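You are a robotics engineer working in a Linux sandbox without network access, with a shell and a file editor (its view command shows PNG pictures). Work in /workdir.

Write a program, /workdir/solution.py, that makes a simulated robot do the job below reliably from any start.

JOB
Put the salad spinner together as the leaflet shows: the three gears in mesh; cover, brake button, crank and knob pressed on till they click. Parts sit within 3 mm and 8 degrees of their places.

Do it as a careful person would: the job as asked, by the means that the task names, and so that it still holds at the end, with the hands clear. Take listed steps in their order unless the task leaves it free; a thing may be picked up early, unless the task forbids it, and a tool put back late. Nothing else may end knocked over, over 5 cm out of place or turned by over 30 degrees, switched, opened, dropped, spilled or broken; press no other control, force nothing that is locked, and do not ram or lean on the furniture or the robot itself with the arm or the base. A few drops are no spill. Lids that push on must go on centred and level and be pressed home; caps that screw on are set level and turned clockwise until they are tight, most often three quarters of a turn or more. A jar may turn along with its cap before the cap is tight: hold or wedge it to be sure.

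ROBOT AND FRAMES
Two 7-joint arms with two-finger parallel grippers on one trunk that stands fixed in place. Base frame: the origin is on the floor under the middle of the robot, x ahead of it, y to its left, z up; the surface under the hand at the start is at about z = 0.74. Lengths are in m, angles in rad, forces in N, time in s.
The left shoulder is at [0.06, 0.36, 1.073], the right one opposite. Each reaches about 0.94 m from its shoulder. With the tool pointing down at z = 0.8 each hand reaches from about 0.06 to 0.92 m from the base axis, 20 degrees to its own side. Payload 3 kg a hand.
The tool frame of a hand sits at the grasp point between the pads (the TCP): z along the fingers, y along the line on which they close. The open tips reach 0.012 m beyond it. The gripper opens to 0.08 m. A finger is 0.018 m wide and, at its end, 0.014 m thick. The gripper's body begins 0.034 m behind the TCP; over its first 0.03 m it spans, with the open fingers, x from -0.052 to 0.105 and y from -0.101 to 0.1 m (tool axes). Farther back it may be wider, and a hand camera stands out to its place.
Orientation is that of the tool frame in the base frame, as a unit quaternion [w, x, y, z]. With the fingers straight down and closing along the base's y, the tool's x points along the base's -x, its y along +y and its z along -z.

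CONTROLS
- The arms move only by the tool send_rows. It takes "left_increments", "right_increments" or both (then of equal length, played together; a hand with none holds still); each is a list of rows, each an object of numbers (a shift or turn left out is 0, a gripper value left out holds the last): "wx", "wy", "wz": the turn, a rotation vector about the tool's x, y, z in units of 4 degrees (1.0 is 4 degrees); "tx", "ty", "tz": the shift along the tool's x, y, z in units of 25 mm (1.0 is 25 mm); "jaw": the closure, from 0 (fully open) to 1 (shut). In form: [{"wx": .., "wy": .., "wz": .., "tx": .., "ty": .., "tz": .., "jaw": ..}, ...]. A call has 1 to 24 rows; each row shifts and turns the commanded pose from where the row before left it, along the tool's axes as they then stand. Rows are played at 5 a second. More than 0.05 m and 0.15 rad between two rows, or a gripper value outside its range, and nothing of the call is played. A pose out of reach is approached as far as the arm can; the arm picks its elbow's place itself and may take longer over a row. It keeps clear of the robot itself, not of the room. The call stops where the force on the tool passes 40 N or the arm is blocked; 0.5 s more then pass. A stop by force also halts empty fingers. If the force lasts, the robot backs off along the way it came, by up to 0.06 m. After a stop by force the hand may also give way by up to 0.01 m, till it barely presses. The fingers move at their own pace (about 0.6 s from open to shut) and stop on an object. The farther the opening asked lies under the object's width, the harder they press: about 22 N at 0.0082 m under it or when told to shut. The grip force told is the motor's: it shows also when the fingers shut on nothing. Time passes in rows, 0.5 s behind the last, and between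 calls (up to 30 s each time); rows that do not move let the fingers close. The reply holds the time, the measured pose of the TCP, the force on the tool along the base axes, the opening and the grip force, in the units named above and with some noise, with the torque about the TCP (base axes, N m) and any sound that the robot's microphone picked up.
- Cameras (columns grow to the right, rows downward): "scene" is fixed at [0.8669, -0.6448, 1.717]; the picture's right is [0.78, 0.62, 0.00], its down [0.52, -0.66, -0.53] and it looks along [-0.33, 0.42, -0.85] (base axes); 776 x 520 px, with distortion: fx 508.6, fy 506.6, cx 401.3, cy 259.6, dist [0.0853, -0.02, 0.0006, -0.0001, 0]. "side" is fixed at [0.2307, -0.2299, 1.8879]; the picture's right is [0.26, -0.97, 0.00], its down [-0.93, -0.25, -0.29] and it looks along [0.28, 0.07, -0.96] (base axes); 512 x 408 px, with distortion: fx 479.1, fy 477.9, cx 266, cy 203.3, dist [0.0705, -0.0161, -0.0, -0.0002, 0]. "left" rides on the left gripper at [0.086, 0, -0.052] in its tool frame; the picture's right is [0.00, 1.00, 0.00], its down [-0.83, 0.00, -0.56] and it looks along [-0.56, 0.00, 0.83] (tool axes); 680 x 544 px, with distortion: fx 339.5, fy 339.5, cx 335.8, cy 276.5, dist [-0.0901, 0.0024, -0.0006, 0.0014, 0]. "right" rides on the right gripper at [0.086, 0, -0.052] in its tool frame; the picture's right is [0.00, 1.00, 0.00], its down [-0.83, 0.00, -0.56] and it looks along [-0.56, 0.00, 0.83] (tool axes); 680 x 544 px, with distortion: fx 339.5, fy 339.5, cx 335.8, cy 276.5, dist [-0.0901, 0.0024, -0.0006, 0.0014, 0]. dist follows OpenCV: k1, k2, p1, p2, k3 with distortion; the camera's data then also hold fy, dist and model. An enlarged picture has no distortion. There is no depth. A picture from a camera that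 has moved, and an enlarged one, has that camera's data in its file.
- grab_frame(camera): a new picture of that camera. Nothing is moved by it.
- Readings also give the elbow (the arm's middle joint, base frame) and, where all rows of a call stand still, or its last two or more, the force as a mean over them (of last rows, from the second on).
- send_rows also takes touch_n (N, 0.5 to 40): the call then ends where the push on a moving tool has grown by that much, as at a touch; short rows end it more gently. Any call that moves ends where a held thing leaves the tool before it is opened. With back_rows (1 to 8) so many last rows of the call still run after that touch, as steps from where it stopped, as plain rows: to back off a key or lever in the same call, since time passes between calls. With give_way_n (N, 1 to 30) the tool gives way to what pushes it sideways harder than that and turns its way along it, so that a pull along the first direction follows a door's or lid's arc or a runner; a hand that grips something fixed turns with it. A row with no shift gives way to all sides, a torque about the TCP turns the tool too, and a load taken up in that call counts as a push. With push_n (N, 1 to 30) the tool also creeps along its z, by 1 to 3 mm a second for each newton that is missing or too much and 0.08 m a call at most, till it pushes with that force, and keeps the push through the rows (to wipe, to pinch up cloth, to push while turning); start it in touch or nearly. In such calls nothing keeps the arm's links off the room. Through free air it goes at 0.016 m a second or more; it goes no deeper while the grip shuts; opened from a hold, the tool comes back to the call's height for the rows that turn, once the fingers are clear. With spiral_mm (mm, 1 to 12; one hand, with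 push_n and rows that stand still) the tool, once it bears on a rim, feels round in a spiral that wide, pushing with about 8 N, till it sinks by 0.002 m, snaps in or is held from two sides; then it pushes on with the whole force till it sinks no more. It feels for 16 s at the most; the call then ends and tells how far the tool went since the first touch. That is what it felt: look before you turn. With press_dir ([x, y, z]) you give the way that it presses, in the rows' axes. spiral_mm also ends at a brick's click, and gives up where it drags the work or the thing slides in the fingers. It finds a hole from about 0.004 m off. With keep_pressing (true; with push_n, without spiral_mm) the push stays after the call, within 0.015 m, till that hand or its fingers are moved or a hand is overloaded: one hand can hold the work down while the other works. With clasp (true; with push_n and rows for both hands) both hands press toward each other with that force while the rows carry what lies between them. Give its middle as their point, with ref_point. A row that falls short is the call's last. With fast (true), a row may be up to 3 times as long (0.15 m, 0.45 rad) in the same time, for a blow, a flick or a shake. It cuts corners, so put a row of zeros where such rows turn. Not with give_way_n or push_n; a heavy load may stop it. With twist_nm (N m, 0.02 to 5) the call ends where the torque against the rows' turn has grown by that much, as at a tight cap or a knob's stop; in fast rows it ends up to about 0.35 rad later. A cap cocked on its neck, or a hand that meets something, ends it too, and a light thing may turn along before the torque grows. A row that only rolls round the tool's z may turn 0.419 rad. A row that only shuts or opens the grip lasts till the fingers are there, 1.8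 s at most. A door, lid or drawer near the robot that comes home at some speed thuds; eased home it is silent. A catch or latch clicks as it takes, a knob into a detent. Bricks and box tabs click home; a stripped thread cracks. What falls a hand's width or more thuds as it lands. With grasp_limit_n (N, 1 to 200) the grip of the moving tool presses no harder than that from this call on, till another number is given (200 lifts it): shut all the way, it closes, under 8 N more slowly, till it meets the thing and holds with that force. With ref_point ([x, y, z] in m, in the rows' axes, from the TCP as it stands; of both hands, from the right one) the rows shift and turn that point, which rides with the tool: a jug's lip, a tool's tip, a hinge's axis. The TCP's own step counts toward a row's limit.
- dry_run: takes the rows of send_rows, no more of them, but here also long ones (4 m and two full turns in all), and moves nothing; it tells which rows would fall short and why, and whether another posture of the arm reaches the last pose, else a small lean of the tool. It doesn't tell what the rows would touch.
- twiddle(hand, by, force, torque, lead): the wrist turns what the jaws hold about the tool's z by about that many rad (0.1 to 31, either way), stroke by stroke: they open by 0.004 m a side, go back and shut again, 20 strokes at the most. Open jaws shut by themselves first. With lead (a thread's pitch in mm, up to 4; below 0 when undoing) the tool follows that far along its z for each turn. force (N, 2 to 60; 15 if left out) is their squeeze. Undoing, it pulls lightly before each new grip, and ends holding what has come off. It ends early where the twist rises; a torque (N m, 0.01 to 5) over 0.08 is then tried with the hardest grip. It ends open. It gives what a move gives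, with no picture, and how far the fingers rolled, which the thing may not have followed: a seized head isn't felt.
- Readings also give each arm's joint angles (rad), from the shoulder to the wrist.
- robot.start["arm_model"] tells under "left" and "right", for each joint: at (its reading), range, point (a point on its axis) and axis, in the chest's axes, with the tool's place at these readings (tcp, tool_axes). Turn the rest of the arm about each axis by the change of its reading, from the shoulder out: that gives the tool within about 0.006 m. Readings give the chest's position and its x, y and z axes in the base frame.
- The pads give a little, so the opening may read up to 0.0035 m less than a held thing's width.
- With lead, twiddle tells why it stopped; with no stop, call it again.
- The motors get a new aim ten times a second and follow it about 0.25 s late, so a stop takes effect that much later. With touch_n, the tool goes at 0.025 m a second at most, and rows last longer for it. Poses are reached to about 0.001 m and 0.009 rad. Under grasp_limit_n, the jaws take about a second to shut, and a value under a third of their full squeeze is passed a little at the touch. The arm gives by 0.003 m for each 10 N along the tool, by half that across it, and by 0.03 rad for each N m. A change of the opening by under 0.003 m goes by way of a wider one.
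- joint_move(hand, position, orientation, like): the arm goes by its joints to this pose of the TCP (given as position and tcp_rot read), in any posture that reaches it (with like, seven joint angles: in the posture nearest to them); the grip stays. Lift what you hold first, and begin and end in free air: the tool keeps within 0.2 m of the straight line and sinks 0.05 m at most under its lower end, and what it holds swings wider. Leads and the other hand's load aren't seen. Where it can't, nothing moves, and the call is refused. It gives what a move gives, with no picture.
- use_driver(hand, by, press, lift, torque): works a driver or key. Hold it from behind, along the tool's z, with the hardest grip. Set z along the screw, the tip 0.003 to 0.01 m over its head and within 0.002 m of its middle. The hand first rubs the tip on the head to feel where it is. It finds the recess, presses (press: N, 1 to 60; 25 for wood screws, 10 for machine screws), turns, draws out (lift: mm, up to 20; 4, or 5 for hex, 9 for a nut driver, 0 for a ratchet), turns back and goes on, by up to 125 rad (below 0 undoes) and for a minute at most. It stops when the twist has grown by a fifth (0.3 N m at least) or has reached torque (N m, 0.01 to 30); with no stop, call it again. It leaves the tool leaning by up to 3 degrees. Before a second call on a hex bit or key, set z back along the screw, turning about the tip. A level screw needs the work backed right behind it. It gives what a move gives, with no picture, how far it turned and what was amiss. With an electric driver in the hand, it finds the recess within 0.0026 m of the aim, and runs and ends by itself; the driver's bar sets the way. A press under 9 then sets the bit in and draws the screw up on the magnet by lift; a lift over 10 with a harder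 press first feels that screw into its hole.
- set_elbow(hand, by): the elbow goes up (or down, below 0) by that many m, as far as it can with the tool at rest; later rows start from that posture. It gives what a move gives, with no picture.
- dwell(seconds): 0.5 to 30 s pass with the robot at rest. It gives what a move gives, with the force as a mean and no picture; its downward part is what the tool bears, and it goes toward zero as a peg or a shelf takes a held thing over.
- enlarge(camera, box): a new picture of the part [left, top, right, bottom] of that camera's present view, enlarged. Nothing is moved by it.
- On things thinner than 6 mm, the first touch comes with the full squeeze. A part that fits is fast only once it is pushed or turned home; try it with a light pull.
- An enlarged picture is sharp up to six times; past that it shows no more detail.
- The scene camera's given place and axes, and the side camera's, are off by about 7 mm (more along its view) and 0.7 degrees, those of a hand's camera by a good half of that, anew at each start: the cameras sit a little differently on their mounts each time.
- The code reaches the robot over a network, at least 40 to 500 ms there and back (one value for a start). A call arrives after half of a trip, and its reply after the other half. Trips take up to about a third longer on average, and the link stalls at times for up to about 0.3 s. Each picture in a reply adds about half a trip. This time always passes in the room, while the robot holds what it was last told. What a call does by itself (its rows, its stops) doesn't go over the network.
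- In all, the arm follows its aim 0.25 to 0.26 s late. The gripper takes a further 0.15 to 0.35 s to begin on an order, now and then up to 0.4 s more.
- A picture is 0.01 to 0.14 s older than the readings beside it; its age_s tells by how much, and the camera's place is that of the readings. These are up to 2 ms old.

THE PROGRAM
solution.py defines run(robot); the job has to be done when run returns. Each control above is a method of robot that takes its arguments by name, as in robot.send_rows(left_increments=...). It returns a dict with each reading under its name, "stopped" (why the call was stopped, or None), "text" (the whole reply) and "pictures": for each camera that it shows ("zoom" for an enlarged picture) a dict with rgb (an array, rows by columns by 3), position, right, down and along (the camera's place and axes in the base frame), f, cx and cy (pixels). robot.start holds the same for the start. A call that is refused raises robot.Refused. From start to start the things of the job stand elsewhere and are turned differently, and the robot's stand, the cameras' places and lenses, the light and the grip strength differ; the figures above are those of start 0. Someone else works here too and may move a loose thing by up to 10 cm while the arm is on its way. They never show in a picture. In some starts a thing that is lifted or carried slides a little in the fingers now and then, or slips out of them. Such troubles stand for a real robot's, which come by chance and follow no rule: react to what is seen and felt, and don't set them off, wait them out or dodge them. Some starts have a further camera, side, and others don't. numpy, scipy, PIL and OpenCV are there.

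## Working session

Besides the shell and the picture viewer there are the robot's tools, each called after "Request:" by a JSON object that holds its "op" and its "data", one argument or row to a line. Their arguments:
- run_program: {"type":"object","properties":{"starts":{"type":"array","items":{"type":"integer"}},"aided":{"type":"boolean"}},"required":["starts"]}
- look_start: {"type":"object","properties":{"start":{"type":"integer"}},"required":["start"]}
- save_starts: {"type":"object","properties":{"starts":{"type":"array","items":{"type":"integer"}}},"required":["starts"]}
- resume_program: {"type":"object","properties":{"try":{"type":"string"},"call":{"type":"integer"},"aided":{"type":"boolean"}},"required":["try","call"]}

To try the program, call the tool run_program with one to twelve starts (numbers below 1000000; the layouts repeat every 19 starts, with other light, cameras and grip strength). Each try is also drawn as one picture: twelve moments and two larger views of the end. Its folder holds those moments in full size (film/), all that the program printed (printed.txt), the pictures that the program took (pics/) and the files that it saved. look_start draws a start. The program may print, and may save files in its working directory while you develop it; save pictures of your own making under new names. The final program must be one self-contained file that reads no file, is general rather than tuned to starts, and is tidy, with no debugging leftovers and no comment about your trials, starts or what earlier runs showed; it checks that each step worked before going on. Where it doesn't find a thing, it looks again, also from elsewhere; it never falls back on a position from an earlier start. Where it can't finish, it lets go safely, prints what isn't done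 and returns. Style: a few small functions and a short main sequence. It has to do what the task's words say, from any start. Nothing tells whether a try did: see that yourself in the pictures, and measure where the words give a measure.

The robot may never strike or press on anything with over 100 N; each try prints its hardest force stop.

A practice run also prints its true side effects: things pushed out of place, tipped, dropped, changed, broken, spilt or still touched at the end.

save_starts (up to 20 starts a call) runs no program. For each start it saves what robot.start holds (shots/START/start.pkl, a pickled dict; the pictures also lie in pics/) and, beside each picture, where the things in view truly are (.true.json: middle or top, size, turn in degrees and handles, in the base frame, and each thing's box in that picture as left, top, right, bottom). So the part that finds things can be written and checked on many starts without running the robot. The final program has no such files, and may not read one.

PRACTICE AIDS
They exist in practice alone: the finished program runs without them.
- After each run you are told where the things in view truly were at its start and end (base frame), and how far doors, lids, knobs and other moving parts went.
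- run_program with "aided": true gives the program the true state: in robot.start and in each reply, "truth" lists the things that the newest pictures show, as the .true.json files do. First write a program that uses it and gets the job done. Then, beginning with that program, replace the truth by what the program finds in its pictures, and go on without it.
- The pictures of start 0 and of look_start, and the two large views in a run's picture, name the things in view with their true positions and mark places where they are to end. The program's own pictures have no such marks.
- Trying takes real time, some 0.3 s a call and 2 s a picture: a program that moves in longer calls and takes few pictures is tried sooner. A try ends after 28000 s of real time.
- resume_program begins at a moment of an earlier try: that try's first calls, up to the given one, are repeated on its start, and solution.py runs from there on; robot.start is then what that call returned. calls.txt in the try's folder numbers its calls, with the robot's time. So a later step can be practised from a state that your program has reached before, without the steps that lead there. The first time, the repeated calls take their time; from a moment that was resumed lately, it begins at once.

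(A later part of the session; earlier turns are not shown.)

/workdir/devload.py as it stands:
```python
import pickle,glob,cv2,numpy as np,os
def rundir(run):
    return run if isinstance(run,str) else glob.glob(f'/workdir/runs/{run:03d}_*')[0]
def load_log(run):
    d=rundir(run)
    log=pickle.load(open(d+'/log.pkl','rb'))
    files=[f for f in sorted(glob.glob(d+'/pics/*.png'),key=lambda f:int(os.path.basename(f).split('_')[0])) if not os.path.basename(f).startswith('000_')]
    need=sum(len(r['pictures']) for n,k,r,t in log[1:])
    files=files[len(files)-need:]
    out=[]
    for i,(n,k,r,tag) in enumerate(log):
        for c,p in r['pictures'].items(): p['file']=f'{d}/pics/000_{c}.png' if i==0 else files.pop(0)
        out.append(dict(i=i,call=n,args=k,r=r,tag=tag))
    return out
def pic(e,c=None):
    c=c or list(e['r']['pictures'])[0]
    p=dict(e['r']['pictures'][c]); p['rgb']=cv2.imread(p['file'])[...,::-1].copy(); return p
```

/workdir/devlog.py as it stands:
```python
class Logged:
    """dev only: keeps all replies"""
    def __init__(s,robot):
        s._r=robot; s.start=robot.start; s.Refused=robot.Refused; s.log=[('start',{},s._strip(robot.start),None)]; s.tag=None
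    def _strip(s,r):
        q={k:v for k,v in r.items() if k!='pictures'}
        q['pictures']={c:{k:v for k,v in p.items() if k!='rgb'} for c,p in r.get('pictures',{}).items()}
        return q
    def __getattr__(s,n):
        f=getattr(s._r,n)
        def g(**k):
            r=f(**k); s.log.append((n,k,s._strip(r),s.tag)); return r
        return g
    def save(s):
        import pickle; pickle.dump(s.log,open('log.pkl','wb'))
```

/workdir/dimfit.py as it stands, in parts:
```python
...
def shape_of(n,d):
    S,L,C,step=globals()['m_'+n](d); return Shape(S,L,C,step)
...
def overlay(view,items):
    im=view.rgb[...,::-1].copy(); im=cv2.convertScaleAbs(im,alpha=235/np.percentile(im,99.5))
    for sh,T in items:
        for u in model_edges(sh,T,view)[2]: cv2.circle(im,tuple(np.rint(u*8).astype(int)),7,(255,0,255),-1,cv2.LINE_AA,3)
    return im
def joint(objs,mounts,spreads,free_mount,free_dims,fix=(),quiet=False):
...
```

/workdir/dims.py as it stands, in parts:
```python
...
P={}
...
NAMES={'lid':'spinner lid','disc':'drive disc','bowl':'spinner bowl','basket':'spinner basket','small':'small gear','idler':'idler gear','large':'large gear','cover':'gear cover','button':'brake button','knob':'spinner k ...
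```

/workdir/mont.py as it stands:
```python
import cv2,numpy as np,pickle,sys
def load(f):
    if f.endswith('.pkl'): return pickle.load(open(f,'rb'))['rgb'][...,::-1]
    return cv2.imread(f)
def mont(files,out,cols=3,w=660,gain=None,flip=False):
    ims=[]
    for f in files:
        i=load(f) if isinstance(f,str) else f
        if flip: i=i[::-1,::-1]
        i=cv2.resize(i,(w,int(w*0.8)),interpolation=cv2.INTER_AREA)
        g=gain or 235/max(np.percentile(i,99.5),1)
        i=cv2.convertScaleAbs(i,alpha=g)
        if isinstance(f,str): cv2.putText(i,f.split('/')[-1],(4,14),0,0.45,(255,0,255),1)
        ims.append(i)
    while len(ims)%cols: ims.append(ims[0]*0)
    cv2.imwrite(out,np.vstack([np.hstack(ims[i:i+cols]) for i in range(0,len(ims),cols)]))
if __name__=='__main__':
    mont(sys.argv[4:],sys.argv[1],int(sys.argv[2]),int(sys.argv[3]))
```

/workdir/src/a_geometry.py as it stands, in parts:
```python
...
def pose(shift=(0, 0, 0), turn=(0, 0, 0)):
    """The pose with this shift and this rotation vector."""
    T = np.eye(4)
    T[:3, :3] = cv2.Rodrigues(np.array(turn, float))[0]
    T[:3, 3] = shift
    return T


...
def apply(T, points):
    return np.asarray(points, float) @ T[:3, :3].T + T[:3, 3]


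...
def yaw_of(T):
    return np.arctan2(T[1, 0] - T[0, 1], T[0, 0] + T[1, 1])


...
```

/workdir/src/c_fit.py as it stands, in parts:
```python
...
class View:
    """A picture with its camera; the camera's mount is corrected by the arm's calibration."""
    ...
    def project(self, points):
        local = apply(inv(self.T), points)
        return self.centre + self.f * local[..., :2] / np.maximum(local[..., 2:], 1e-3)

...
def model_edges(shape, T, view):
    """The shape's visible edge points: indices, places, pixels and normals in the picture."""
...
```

```bash
cd /workdir
cat >> dimfit.py <<'E'
NOM=np.eye(4); NOM[:3,:3]=Rotation.from_matrix(np.array([[0,1,0],[-.827,0,-.5622],[-.5622,0,.827]]).T).as_matrix(); NOM[:3,3]=[.086,0,-.052]
def mkview(A,e):
    s=e['args']['camera']; j=e['i']
    while s+'_position' not in A[j]['r']: j-=1
    v=View(pic(e),np.eye(4)); T=v.told@inv(NOM); T[:3,3]=A[j]['r'][s+'_position']; v.told=T@NOM; v.T=v.told; v.tool=T
    return s,v
def objects(run,names):
    A=load_log(run); tr={t['name']:t for t in A[0]['r']['truth']}; objs=[]
    for n in names:
        t=tr[NAMES[n]]; T=pose((*t['centre'][:2],t['foot_top_z'][0]),(0,0,t['yaw']*DEG))
        if n=='crank': T=T@pose((-.017,0,0))
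        objs.append(dict(n=n,T=T,z=T[2,3],flat=True,views=[mkview(A,e) for e in A if e['tag']==NAMES[n]]))
    return objs
def crop_over(o,k):
    s,v=o['views'][k]; return overlay(v,[(shape_of(o['n'],P[o['n']]),o['T'])])
E
cat > t1.py <<'E'
exec(open('dimfit.py').read())
M0,P0=pickle.load(open('M5.pkl','rb'))
P['lid'].update(P0['lid']); P['disc'].update(P0['disc']); P['lid'].update(z0=6,z1=9.5); P['disc'].update(zs=34,zs2=35)
objs=objects(5,['lid','disc'])
M={'left':pose((.0042,-.0031,-.0038),np.array([-.15,.04,-.35])*DEG),'right':pose((-.0008,.0036,0),np.array([.17,.01,.29])*DEG)}
joint(objs,M,[1.5,1,1,.7,.7,.5,.5],True,False,quiet=True)
joint(objs,M,[.7,.7,.5,.5,.4,.4,.3,.3,.3],True,True,quiet=True)
names=['bowl','basket','small','idler','large','cover','button','knob','crank']
rest=objects(5,names)
for o in rest:
    n=o['n']
    if n in ('small','idler','large','basket'):
        best=[]
        per={'small':36,'idler':30,'large':18,'basket':60}[n]
        for ph in np.arange(0,per,per/6):
            P[n]['ph']=ph*DEG; q=dict(o); r=joint([q],dict(M),[1,.7,.5,.4],False,False,quiet=True); best.append((np.mean([x[3] for x in r]),ph))
        print(n,best); P[n]['ph']=max(best)[1]*DEG
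    joint([o],dict(M),[2,1.5,1,1],False,False,quiet=True)
    joint([o],dict(M),[1.5,1.2,1,.8,.7,.6,.5,.4,.4,.3,.3,.3],False,True,quiet=True,fix=('e',))
objs+=rest
r=joint(objs,M,[.3,.3,.25,.25,.25,.2],True,True,fix=('e',))
for n in P: print(n,{k:round(float(v),3 if k=='ph' else 2) for k,v in P[n].items()})
pickle.dump((M,P),open('M5b.pkl','wb'))
mont([crop_over(o,3 if o['n']!='bowl' else 2) for o in rest],'v/a.png',3,660)
E
time python3 t1.py | grep -v "^\[("
```

```text
basket [(np.float64(0.475), np.float64(0.0)), (np.float64(0.47), np.float64(10.0)), (np.float64(0.4675), np.float64(20.0)), (np.float64(0.47), np.float64(30.0)), (np.float64(0.47), np.float64(40.0)), (np.float64(0.48), np.float64(50.0))]
small [(np.float64(0.34), np.float64(0.0)), (np.float64(0.3675), np.float64(6.0)), (np.float64(0.525), np.float64(12.0)), (np.float64(0.4375), np.float64(18.0)), (np.float64(0.35), np.float64(24.0)), (np.float64(0.34249999999999997), np.float64(30.0))]
idler [(np.float64(0.3225), np.float64(0.0)), (np.float64(0.40750000000000003), np.float64(5.0)), (np.float64(0.3425), np.float64(10.0)), (np.float64(0.3025), np.float64(15.0)), (np.float64(0.29500000000000004), np.float64(20.0)), (np.float64(0.29000000000000004), np.float64(25.0))]
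large [(np.float64(0.3125), np.float64(0.0)), (np.float64(0.32499999999999996), np.float64(3.0)), (np.float64(0.3575), np.float64(6.0)), (np.float64(0.45749999999999996), np.float64(9.0)), (np.float64(0.365), np.float64(12.0)), (np.float64(0.3075), np.float64(15.0))]
left [ 3.13 -2.93 -4.13] [-0.09  0.3  -0.45]
right [-1.47  3.56 -0.29] [0.17 0.15 0.31]
lid [ 678.67 -245.52  752.  ] -91.07 0.0
disc [684.01 140.6  752.  ] -91.37 0.0
bowl [630.67 -43.27 740.  ] -90.9 0.0
basket [681.82 318.74 752.  ] -87.82 0.0
small [756.83 466.   740.  ] 58.24 0.0
idler [493.31 -24.11 740.  ] -151.27 0.0
large [504.12 254.84 752.  ] -29.19 0.0
cover [ 638.4  -481.79  752.  ] -119.57 0.0
button [ 738.42 -377.38  752.  ] -39.39 0.0
knob [ 556.22 -169.14  752.  ] -89.95 0.0
crank [ 452.92 -274.27  740.  ] 106.94 0.0
lid {'z0': 6.15, 'z1': 9.39, 'rb': 11.02, 'zb': 19.9, 'rh': 6.75, 'ix': 15.79, 'iy': 19.08, 'lx': 46.0, 'ly': 0.05, 'rp': 7.97, 'zp': 19.85, 'rq': 3.43, 'zq': 28.18, 'rt': 1.92, 'zt': 31.03, 'sx': -54.04, 'rs': 8.99, 'zs': 17.74, 'rsh': 6.23, 'cx0': -17.83, 'cx1': 73.75, 'cy': 34.77, 'cw': 3.66, 'cz0': 12.93, 'cz': 16.43, 'ct': 2.53, 'co': 1.18, 'R': 87.03}
disc {'z0': 7.93, 'z1': 10.75, 'R': 68.94, 'rh': 14.65, 'zh': 13.36, 'rs': 6.3, 'zs': 35.17, 'zs2': 34.61, 'rs2': 5.29, 'w': 3.52, 'zw': 42.54, 'wt': 2.24, 'zt': 45.67}
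bowl {'R': 84.94, 'Ri': 81.92, 'H': 87.75, 'f0': 52.44, 'f1': 58.79, 'zf': 2.04, 'rp': 16.02, 'zp0': 7.62, 'zp': 7.71, 'rq': 4.92, 'zq': 14.38, 'rt': 2.02, 'zt': 16.05}
basket {'R': 73.85, 'Ri': 71.47, 'H': 64.56, 'rp': 9.76, 'zp0': 8.74, 'zp': 57.57, 'w': 6.14, 'zw': 65.17, 'wt': 5.97, 'zt': 67.84, 'ph': 1.021}
small {'r0': 8.22, 'r1': 10.99, 'r2': 12.86, 'w0': 1.62, 'w1': 1.31, 'w2': 0.4, 'zc': 7.44, 'zt': 9.07, 'back': 0.88, 'e': 0.15, 'ph': 0.247, 'h': 3.96, 'H': 9.02}
idler {'r0': 10.48, 'r1': 12.93, 'r2': 15.09, 'w0': 1.53, 'w1': 1.48, 'w2': 0.41, 'zc': 7.45, 'zt': 9.01, 'back': 0.78, 'e': 0.15, 'ph': 0.054, 'h': 3.79, 'H': 8.91}
large {'r0': 19.24, 'r1': 22.17, 'r2': 23.89, 'w0': 1.64, 'w1': 1.28, 'w2': 0.46, 'zc': 7.46, 'zt': 9.0, 'back': 0.99, 'e': 0.15, 'ph': 0.166, 'H': 8.82, 'rs': 6.43, 'zs': 28.68, 'zs2': 29.1, 'rs2': 5.72, 'w': 3.93, 'zw': 37.74, 'wt': 2.4, 'zT': 40.14}
cover {'a': 52.45, 'b': 41.42, 'H': 27.05, 'gx': -12.17, 'gy': 0.32, 'rg': 12.06, 'zg': 35.21, 'rg2': 11.53, 'zt': 38.09, 'hx': 18.02, 'rh': 7.29}
button {'rs': 4.78, 'z0': 8.36, 'R': 10.84, 'z1': 19.99, 'rt': 8.77, 'H': 22.1, 'rs0': 4.05, 'zs': 0.77}
knob {'r0': 10.05, 'z0': 3.72, 'R': 11.99, 'z1': 24.86, 'rt': 9.39, 'H': 27.5, 'zl': 18.0}
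crank {'R': 10.98, 'H': 12.79, 'h': 4.34, 'L': 35.97, 're': 8.96, 'ze': 8.26, 'w': 7.5, 'z0': 0.09, 'z1': 7.39, 'rp': 3.89, 'zp': 23.8, 'rt': 2.08, 'zt': 25.84}
real	0m10.544s
user	0m14.282s
sys	0m0.280s
```

View /workdir/v/a.png

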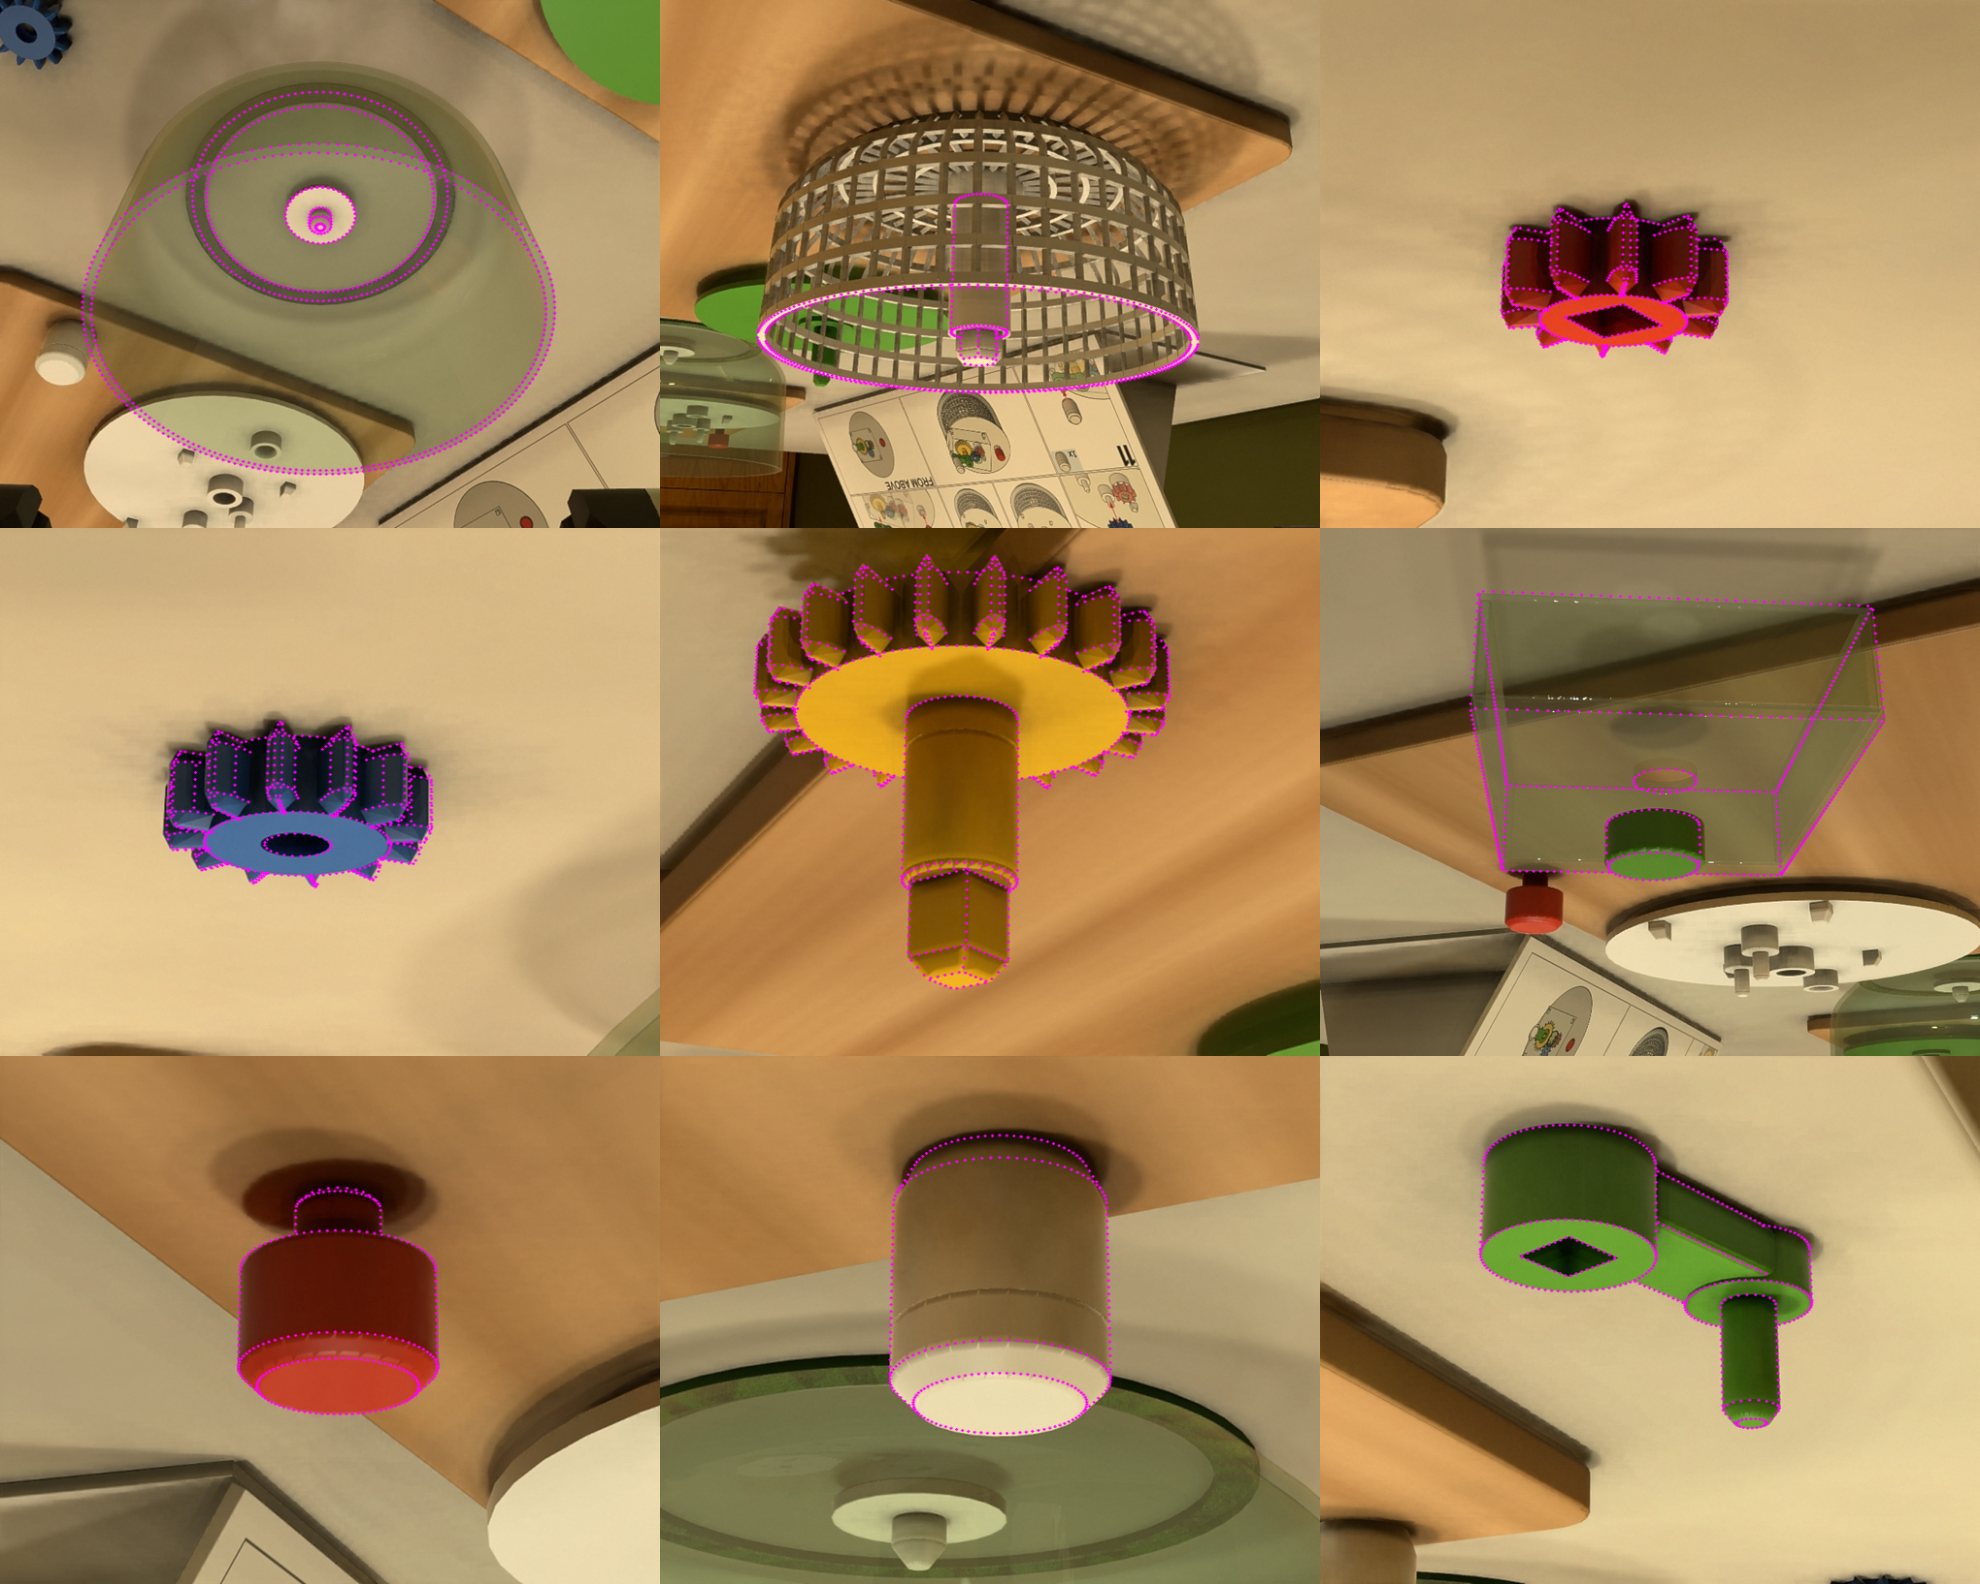

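```bash
cd /workdir; cat > t3.py <<'E'
exec(open('dimfit.py').read())
M,P0=pickle.load(open('M5b.pkl','rb')); P.update(P0)
P['bowl'].update(f1=60.5,zf=1.5,zp0=5,rq=4.5,zq=13,zt=18.5,rt=1.8); P['basket'].update(w=6.4,zw=65,wt=4.3,zp0=5)
P['cover'].update(zg=37,rg2=11)
objs=objects(5,['bowl','basket'])
o=objs[1]; o['views']=o['views'][:3]; best=[]
for ph in (0,15,30,45):
    P['basket']['ph']=ph*DEG; q=dict(o); r=joint([q],dict(M),[1,.7,.5,.4],False,False,quiet=True); best.append((np.mean([x[3] for x in r]),ph))
print(best); P['basket']['ph']=max(best)[1]*DEG
for o in objs:
    joint([o],dict(M),[1,1,.7],False,False,quiet=True)
    joint([o],dict(M),[.6,.5,.4,.4,.3,.3,.3],False,True,quiet=True)
    print(o['n'],yaw_of(o['T'])/DEG,{k:round(float(v),2) for k,v in P[o['n']].items()})
def crop(o,k,P3,h):
    s,v=o['views'][k]; u=v.project(apply(o['T'],P3)).astype(int); 
    im=v.rgb[u[1]-h:u[1]+h,u[0]-h*5//4:u[0]+h*5//4,::-1]; z=5
    im=cv2.resize(im,None,fx=z,fy=z,interpolation=cv2.INTER_CUBIC)
    for p in model_edges(shape_of(o['n'],P[o['n']]),o['T'],v)[2]:
        cv2.circle(im,tuple(((p-u+(h*5//4,h)+.5)*z).astype(int)),2,(255,0,255),-1)
    return im
mont([crop(objs[0],2,(0,0,.01),44),crop(objs[1],0,(0,0,.06),50),crop(objs[1],1,(0,0,.06),50),objs[1]['views'][0][1].rgb[...,::-1],crop_over(objs[0],1),crop_over(objs[0],0)],'v/a.png',3,560)
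E
python3 t3.py
```

```text
[(np.float64(0.7233333333333335), 0), (np.float64(0.7133333333333334), 15), (np.float64(0.7100000000000001), 30), (np.float64(0.7133333333333334), 45)]
bowl -90.33754235341975 {'R': 84.95, 'Ri': 81.93, 'H': 87.74, 'f0': 53.55, 'f1': 60.29, 'zf': 0.58, 'rp': 16.0, 'zp0': 4.54, 'zp': 7.67, 'rq': 4.84, 'zq': 14.09, 'rt': 2.11, 'zt': 16.58}
basket -89.71865355528867 {'R': 74.05, 'Ri': 71.65, 'H': 64.04, 'rp': 9.88, 'zp0': 5.55, 'zp': 56.23, 'w': 6.24, 'zw': 64.58, 'wt': 5.05, 'zt': 68.43, 'ph': -0.0}
```

View /workdir/v/a.png

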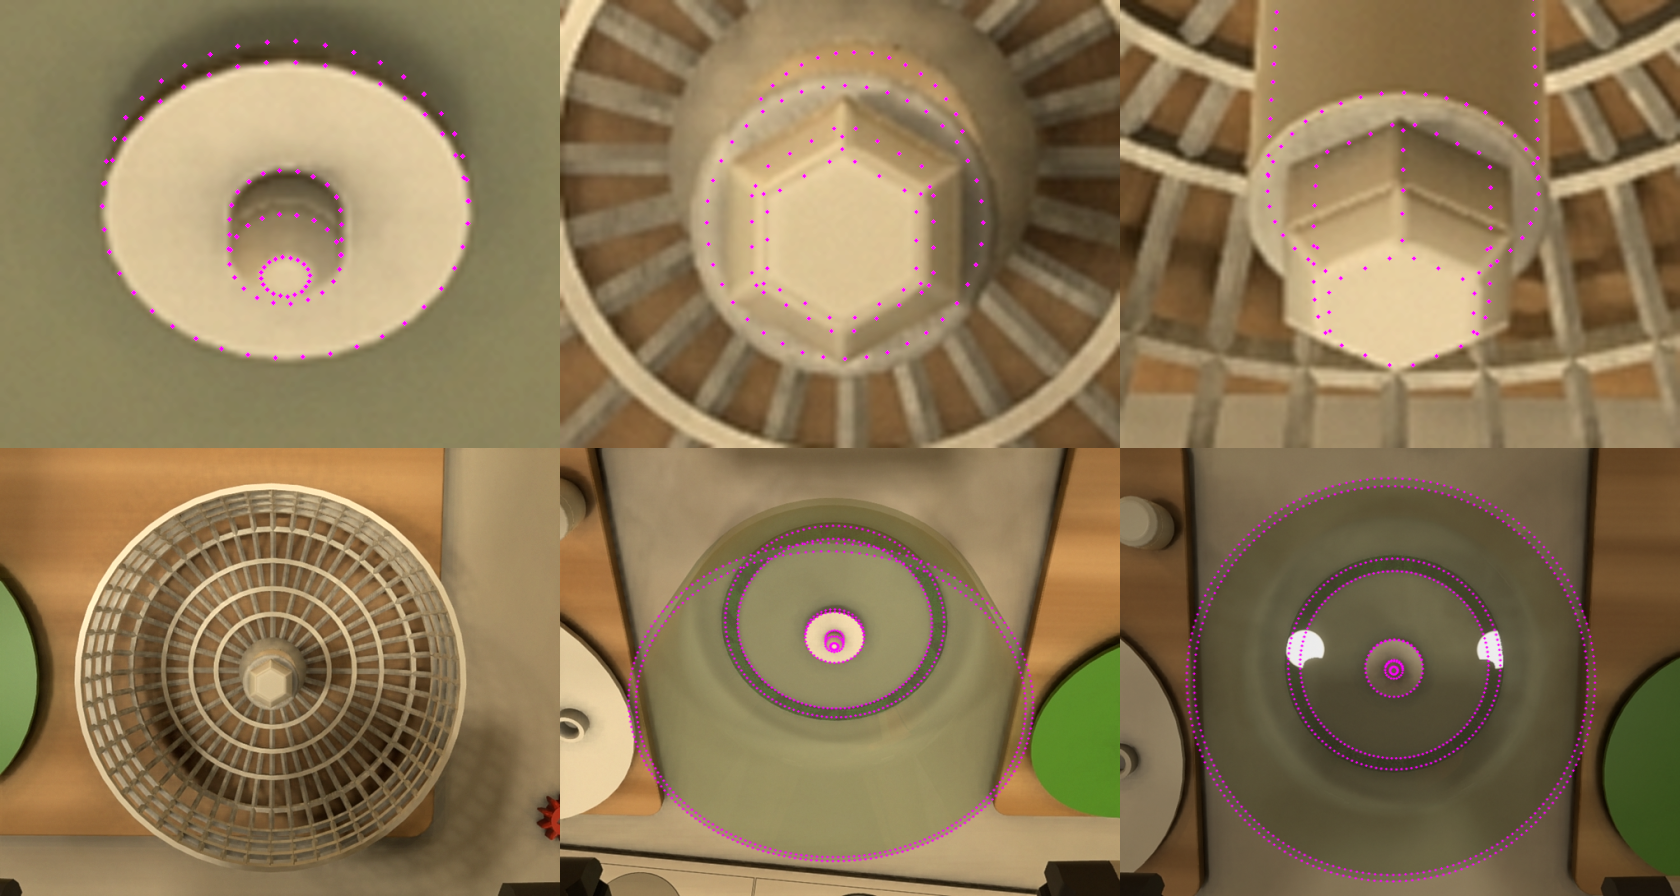

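```bash
cd /workdir; ls; echo ------; cat src/a_geometry.py; echo ------; cat src/b_shape.py; echo ------; cat src/c_fit.py
```

```text
M5.pkl
M5b.pkl
devload.py
devlog.py
dimfit.py
dims.py
lib0.py
mont.py
pics
runs
shots
solution.py
src
start0
summ.py
t1.py
t2.py
t3.py
v
------
"""Assembles the salad spinner in the leaflet's order.

Every part is described by a small solid model. The hand cameras find a part by fitting the model's
edges to enlarged pictures: on the table, again in the fingers, and once more in its place.
Poses are 4 x 4 matrices in the base frame; a part's origin is the middle of its foot, z up.
"""
import itertools

import cv2
import numpy as np
from scipy.spatial.transform import Rotation

MM = 0.001
DEG = np.pi / 180
UP = np.array([0.0, 0.0, 1.0])


# ---------------------------------------------------------------- poses

def pose(shift=(0, 0, 0), turn=(0, 0, 0)):
    """The pose with this shift and this rotation vector."""
    T = np.eye(4)
    T[:3, :3] = cv2.Rodrigues(np.array(turn, float))[0]
    T[:3, 3] = shift
    return T


def spin(angle):
    return pose(turn=(0, 0, angle))


def rise(height):
    return pose((0, 0, height))


def inv(T):
    out = np.eye(4)
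    out[:3, :3] = T[:3, :3].T
    out[:3, 3] = -T[:3, :3].T @ T[:3, 3]
    return out


def apply(T, points):
    return np.asarray(points, float) @ T[:3, :3].T + T[:3, 3]


def unit(v):
    return v / np.maximum(np.linalg.norm(v, axis=-1, keepdims=True), 1e-12)


def turn_of(T):
    return Rotation.from_matrix(T[:3, :3]).as_rotvec()


def yaw_of(T):
    return np.arctan2(T[1, 0] - T[0, 1], T[0, 0] + T[1, 1])


def angle_between(a, b):
    return np.arccos(np.clip(unit(a) @ unit(b), -1, 1))


def tilt_of(T):
    return angle_between(T[:3, 2], UP)


def distance(A, B):
    return np.linalg.norm(A[:3, 3] - B[:3, 3])


def wrap(angle, period=2 * np.pi):
    return (angle + period / 2) % period - period / 2


------
# ---------------------------------------------------------------- solid models

def loft(outlines, heights, at=(0, 0), turn=0.0):
    """A convex solid from outlines (mm, anticlockwise) stacked at these heights."""
    rings = [np.c_[np.array(o, float), np.full(len(o), z)] for o, z in zip(outlines, heights)]
    return apply(pose((*at, 0), (0, 0, turn)), rings) * MM


def lathe(profile, at=(0, 0), sides=40):
    """A round or regular solid from (height, radius to the flats) pairs."""
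    a = (np.arange(sides) + 0.5) * 2 * np.pi / sides
    ring = np.c_[np.cos(a), np.sin(a)] / np.cos(np.pi / sides) ** (1 if sides < 9 else 0.33)
    return loft([ring * r for _, r in profile], [z for z, _ in profile], at)


def block(x0, x1, y0, y1, z0, z1):
    return loft([[(x0, y0), (x1, y0), (x1, y1), (x0, y1)]] * 2, (z0, z1))


def edges_of(solid):
    """Every edge of a solid as (one end, other end, normal of one face, normal of the other)."""
    ahead = np.roll(solid, -1, 1)
    if len(solid) == 1:
        up = np.broadcast_to(UP, solid.shape)
        return np.stack([solid, ahead, up, unit(np.cross(UP, ahead - solid)) * 1e-3 + up * 1e-3], 2).reshape(-1, 4, 3)
    sides = unit(np.cross(ahead[1:] - solid[:-1], solid[1:] - ahead[:-1]))
    cap = np.broadcast_to(UP, (1, *solid.shape[1:]))
    level = np.stack([solid, ahead, np.concatenate([-cap, sides]), np.concatenate([sides, cap])], 2)
    steep = np.stack([solid[:-1], solid[1:], np.roll(sides, 1, 1), sides], 2)
    return np.concatenate([level.reshape(-1, 4, 3), steep.reshape(-1, 4, 3)])


class Shape:
    """Convex solids, plus lines (rims of holes, wires) and clear solids, which hide nothing."""

    def __init__(self, solids, lines=(), clear=(), step=1.0):
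        self.solids = list(solids)
        self.bodies = self.solids + list(clear)
        groups = [edges_of(s) for s in (*self.bodies, *lines)]
        edges = np.concatenate(groups)
        glass = np.concatenate([np.full(len(g), i >= len(self.solids)) for i, g in enumerate(groups)])
        length = np.linalg.norm(edges[:, 1] - edges[:, 0], axis=1)
        count = np.maximum(np.rint(length / (step * MM)), length > 0.1 * MM).astype(int)
        self.index = np.repeat(np.arange(len(edges)), count)
        self.share = np.concatenate([(np.arange(n) + 0.5) / max(n, 1) for n in count])[:, None]
        e = edges[self.index]
        self.points = e[:, 0] + self.share * (e[:, 1] - e[:, 0])
        self.tangents = unit(e[:, 1] - e[:, 0])
        self.normals = e[:, 2:]
        self.crease = (e[:, 2] * e[:, 3]).sum(1) < np.cos(25 * DEG)
        self.glass = glass[self.index]
        self.hulls = [self.hull(s) for s in self.solids]
        corners = np.concatenate([s.reshape(-1, 3) for s in self.bodies])
        self.middle = (corners.min(0) + corners.max(0)) / 2
        self.radius = np.linalg.norm(corners - self.middle, axis=1).max()
        self.corners = corners

    @staticmethod
    def hull(solid):
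        corners = solid.reshape(-1, 3)
        normals = np.unique(edges_of(solid)[:, 2:].reshape(-1, 3).round(4), axis=0)
        middle = (corners.min(0) + corners.max(0)) / 2
        reach = np.linalg.norm(corners - middle, axis=1).max()
        return normals, (corners @ normals.T).max(0) - 0.12 * MM, middle, reach

    def hides(self, points, eye):
        """Which points cannot be seen from the eye (all in the shape's frame)."""
        rays = eye - points
        way = unit(rays)
        hidden = np.zeros(len(points), bool)
        for normals, offsets, middle, reach in self.hulls:
            near = np.flatnonzero(~hidden & (np.linalg.norm(np.cross(middle - points, way), axis=1) < reach))
            slope = rays[near] @ normals.T
            cut = (offsets - points[near] @ normals.T) / np.where(np.abs(slope) < 1e-9, 1e-9, slope)
            enter = np.where(slope <= -1e-9, cut, 0).max(1, initial=0)
            hidden[near] = enter < np.where(slope > -1e-9, cut, 1).min(1, initial=1)
        return hidden

    def seen(self, eye):
        """Indices of the edge points that show from the eye, and whether each lies on an outline."""
        facing = np.einsum('nkj,nj->nk', self.normals, eye - self.points) > 0
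        outline = facing[:, 0] != facing[:, 1]
        shown = np.flatnonzero(outline | self.crease & (facing[:, 0] | self.glass))
        shown = shown[~self.hides(self.points[shown], eye)]
        return shown, outline[shown]


------
# ---------------------------------------------------------------- pictures and edge fitting

class View:
    """A picture with its camera; the camera's mount is corrected by the arm's calibration."""

    def __init__(self, picture, mount):
        self.rgb = np.ascontiguousarray(picture['rgb'])
        self.f, self.centre = picture['f'], np.array([picture['cx'], picture['cy']])
        if 'dist' in picture:
            K = np.array([[self.f, 0, self.centre[0]], [0, picture['fy'], self.centre[1]], [0, 0, 1]])
            even = np.array([K[0], [0, self.f, self.centre[1]], K[2]])
            self.rgb = cv2.undistort(self.rgb, K, np.array(picture['dist'], float), None, even)
        self.told = np.eye(4)
        self.told[:3] = np.column_stack([picture[k] for k in ('right', 'down', 'along', 'position')])
        self.told[:3, :3] = Rotation.from_matrix(self.told[:3, :3]).as_matrix()
        self.T = self.told @ mount
        self.size = np.array(self.rgb.shape[1::-1])
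        self.image = np.log(cv2.GaussianBlur(self.rgb.astype(np.float32), (0, 0), 1.0) + 20)
        self.covers = []

    def project(self, points):
        local = apply(inv(self.T), points)
        return self.centre + self.f * local[..., :2] / np.maximum(local[..., 2:], 1e-3)

    def ray(self, pixels):
        flat = (np.asarray(pixels, float) - self.centre) / self.f
        return np.concatenate([flat, np.ones_like(flat[..., :1])], -1) @ self.T[:3, :3].T

    def on_plane(self, pixels, height):
        rays = self.ray(pixels)
        return self.T[:3, 3] + rays * (height - self.T[2, 3]) / np.minimum(rays[..., 2:], -1e-3)

    def inside(self, pixels, margin=3):
        return ((pixels > margin) & (pixels < self.size - 1 - margin)).all(-1)

    def scale(self, point):
        """Pixels to a metre at this point."""
        return self.f / apply(inv(self.T), point)[..., 2]

    def visible(self, points):
        shown = self.inside(self.project(points))
        for shape, T in self.covers:
            shown[shown] = ~shape.hides(apply(inv(T), points[shown]), apply(inv(T), self.T[:3, 3]))
        return shown


def sample(image, pixels):
    pixels = pixels.astype(np.float32)
    return cv2.remap(image, pixels[..., 0], pixels[..., 1], cv2.INTER_LINEAR, borderMode=cv2.BORDER_REPLICATE)


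def model_edges(shape, T, view):
    """The shape's visible edge points: indices, places, pixels and normals in the picture."""
    index, _ = shape.seen(apply(inv(T), view.T[:3, 3]))
    points = apply(T, shape.points[index])
    pixels = view.project(points)
    along = view.project(points + shape.tangents[index] @ T[:3, :3].T * 1e-4) - pixels
    keep = view.visible(points) & (np.linalg.norm(along, axis=1) > 0.25e-4 * view.scale(points))
    return index[keep], points[keep], pixels[keep], unit(along[keep])[:, ::-1] * (1, -1)


def nearest_edges(view, pixels, normals, spread):
    """For each pixel, how far along its normal the likeliest picture edge lies, and how clear it is."""
    steps = np.arange(-int(2.5 * spread) - 3, int(2.5 * spread) + 4)
    line = pixels[:, None] + steps[:, None] * normals[:, None]
    beside = normals[:, None, ::-1] * (1.5, -1.5)
    profile = sum(sample(view.image, line + k * beside) for k in (-1, 0, 1)) / 3
    slope = np.linalg.norm(profile[:, 2:] - profile[:, :-2], axis=2) / 2
    before, here, after = slope[:, :-2], slope[:, 1:-1], slope[:, 2:]
    clear = np.where((here >= before) & (here > after), here ** 2 / (here ** 2 + 0.025 ** 2), 0)
    best = np.argmax(clear * here ** 0.25 * np.exp(-0.5 * (steps[2:-2] / spread) ** 2), 1)
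    pick = np.arange(len(pixels)), best
    bend = np.minimum(before[pick] - 2 * here[pick] + after[pick], -1e-6)
    return steps[2:-2][best] + np.clip((before[pick] - after[pick]) / (2 * bend), -0.5, 0.5), clear[pick]


def pixel_motion(view, points, normals):
    """How a shift of each point moves its pixel along the normal."""
    local = apply(inv(view.T), points)
    flat = local[:, :2] / local[:, 2:]
    return np.c_[normals, -(normals * flat).sum(1)] * (view.f / local[:, 2:]) @ view.T[:3, :3].T
```

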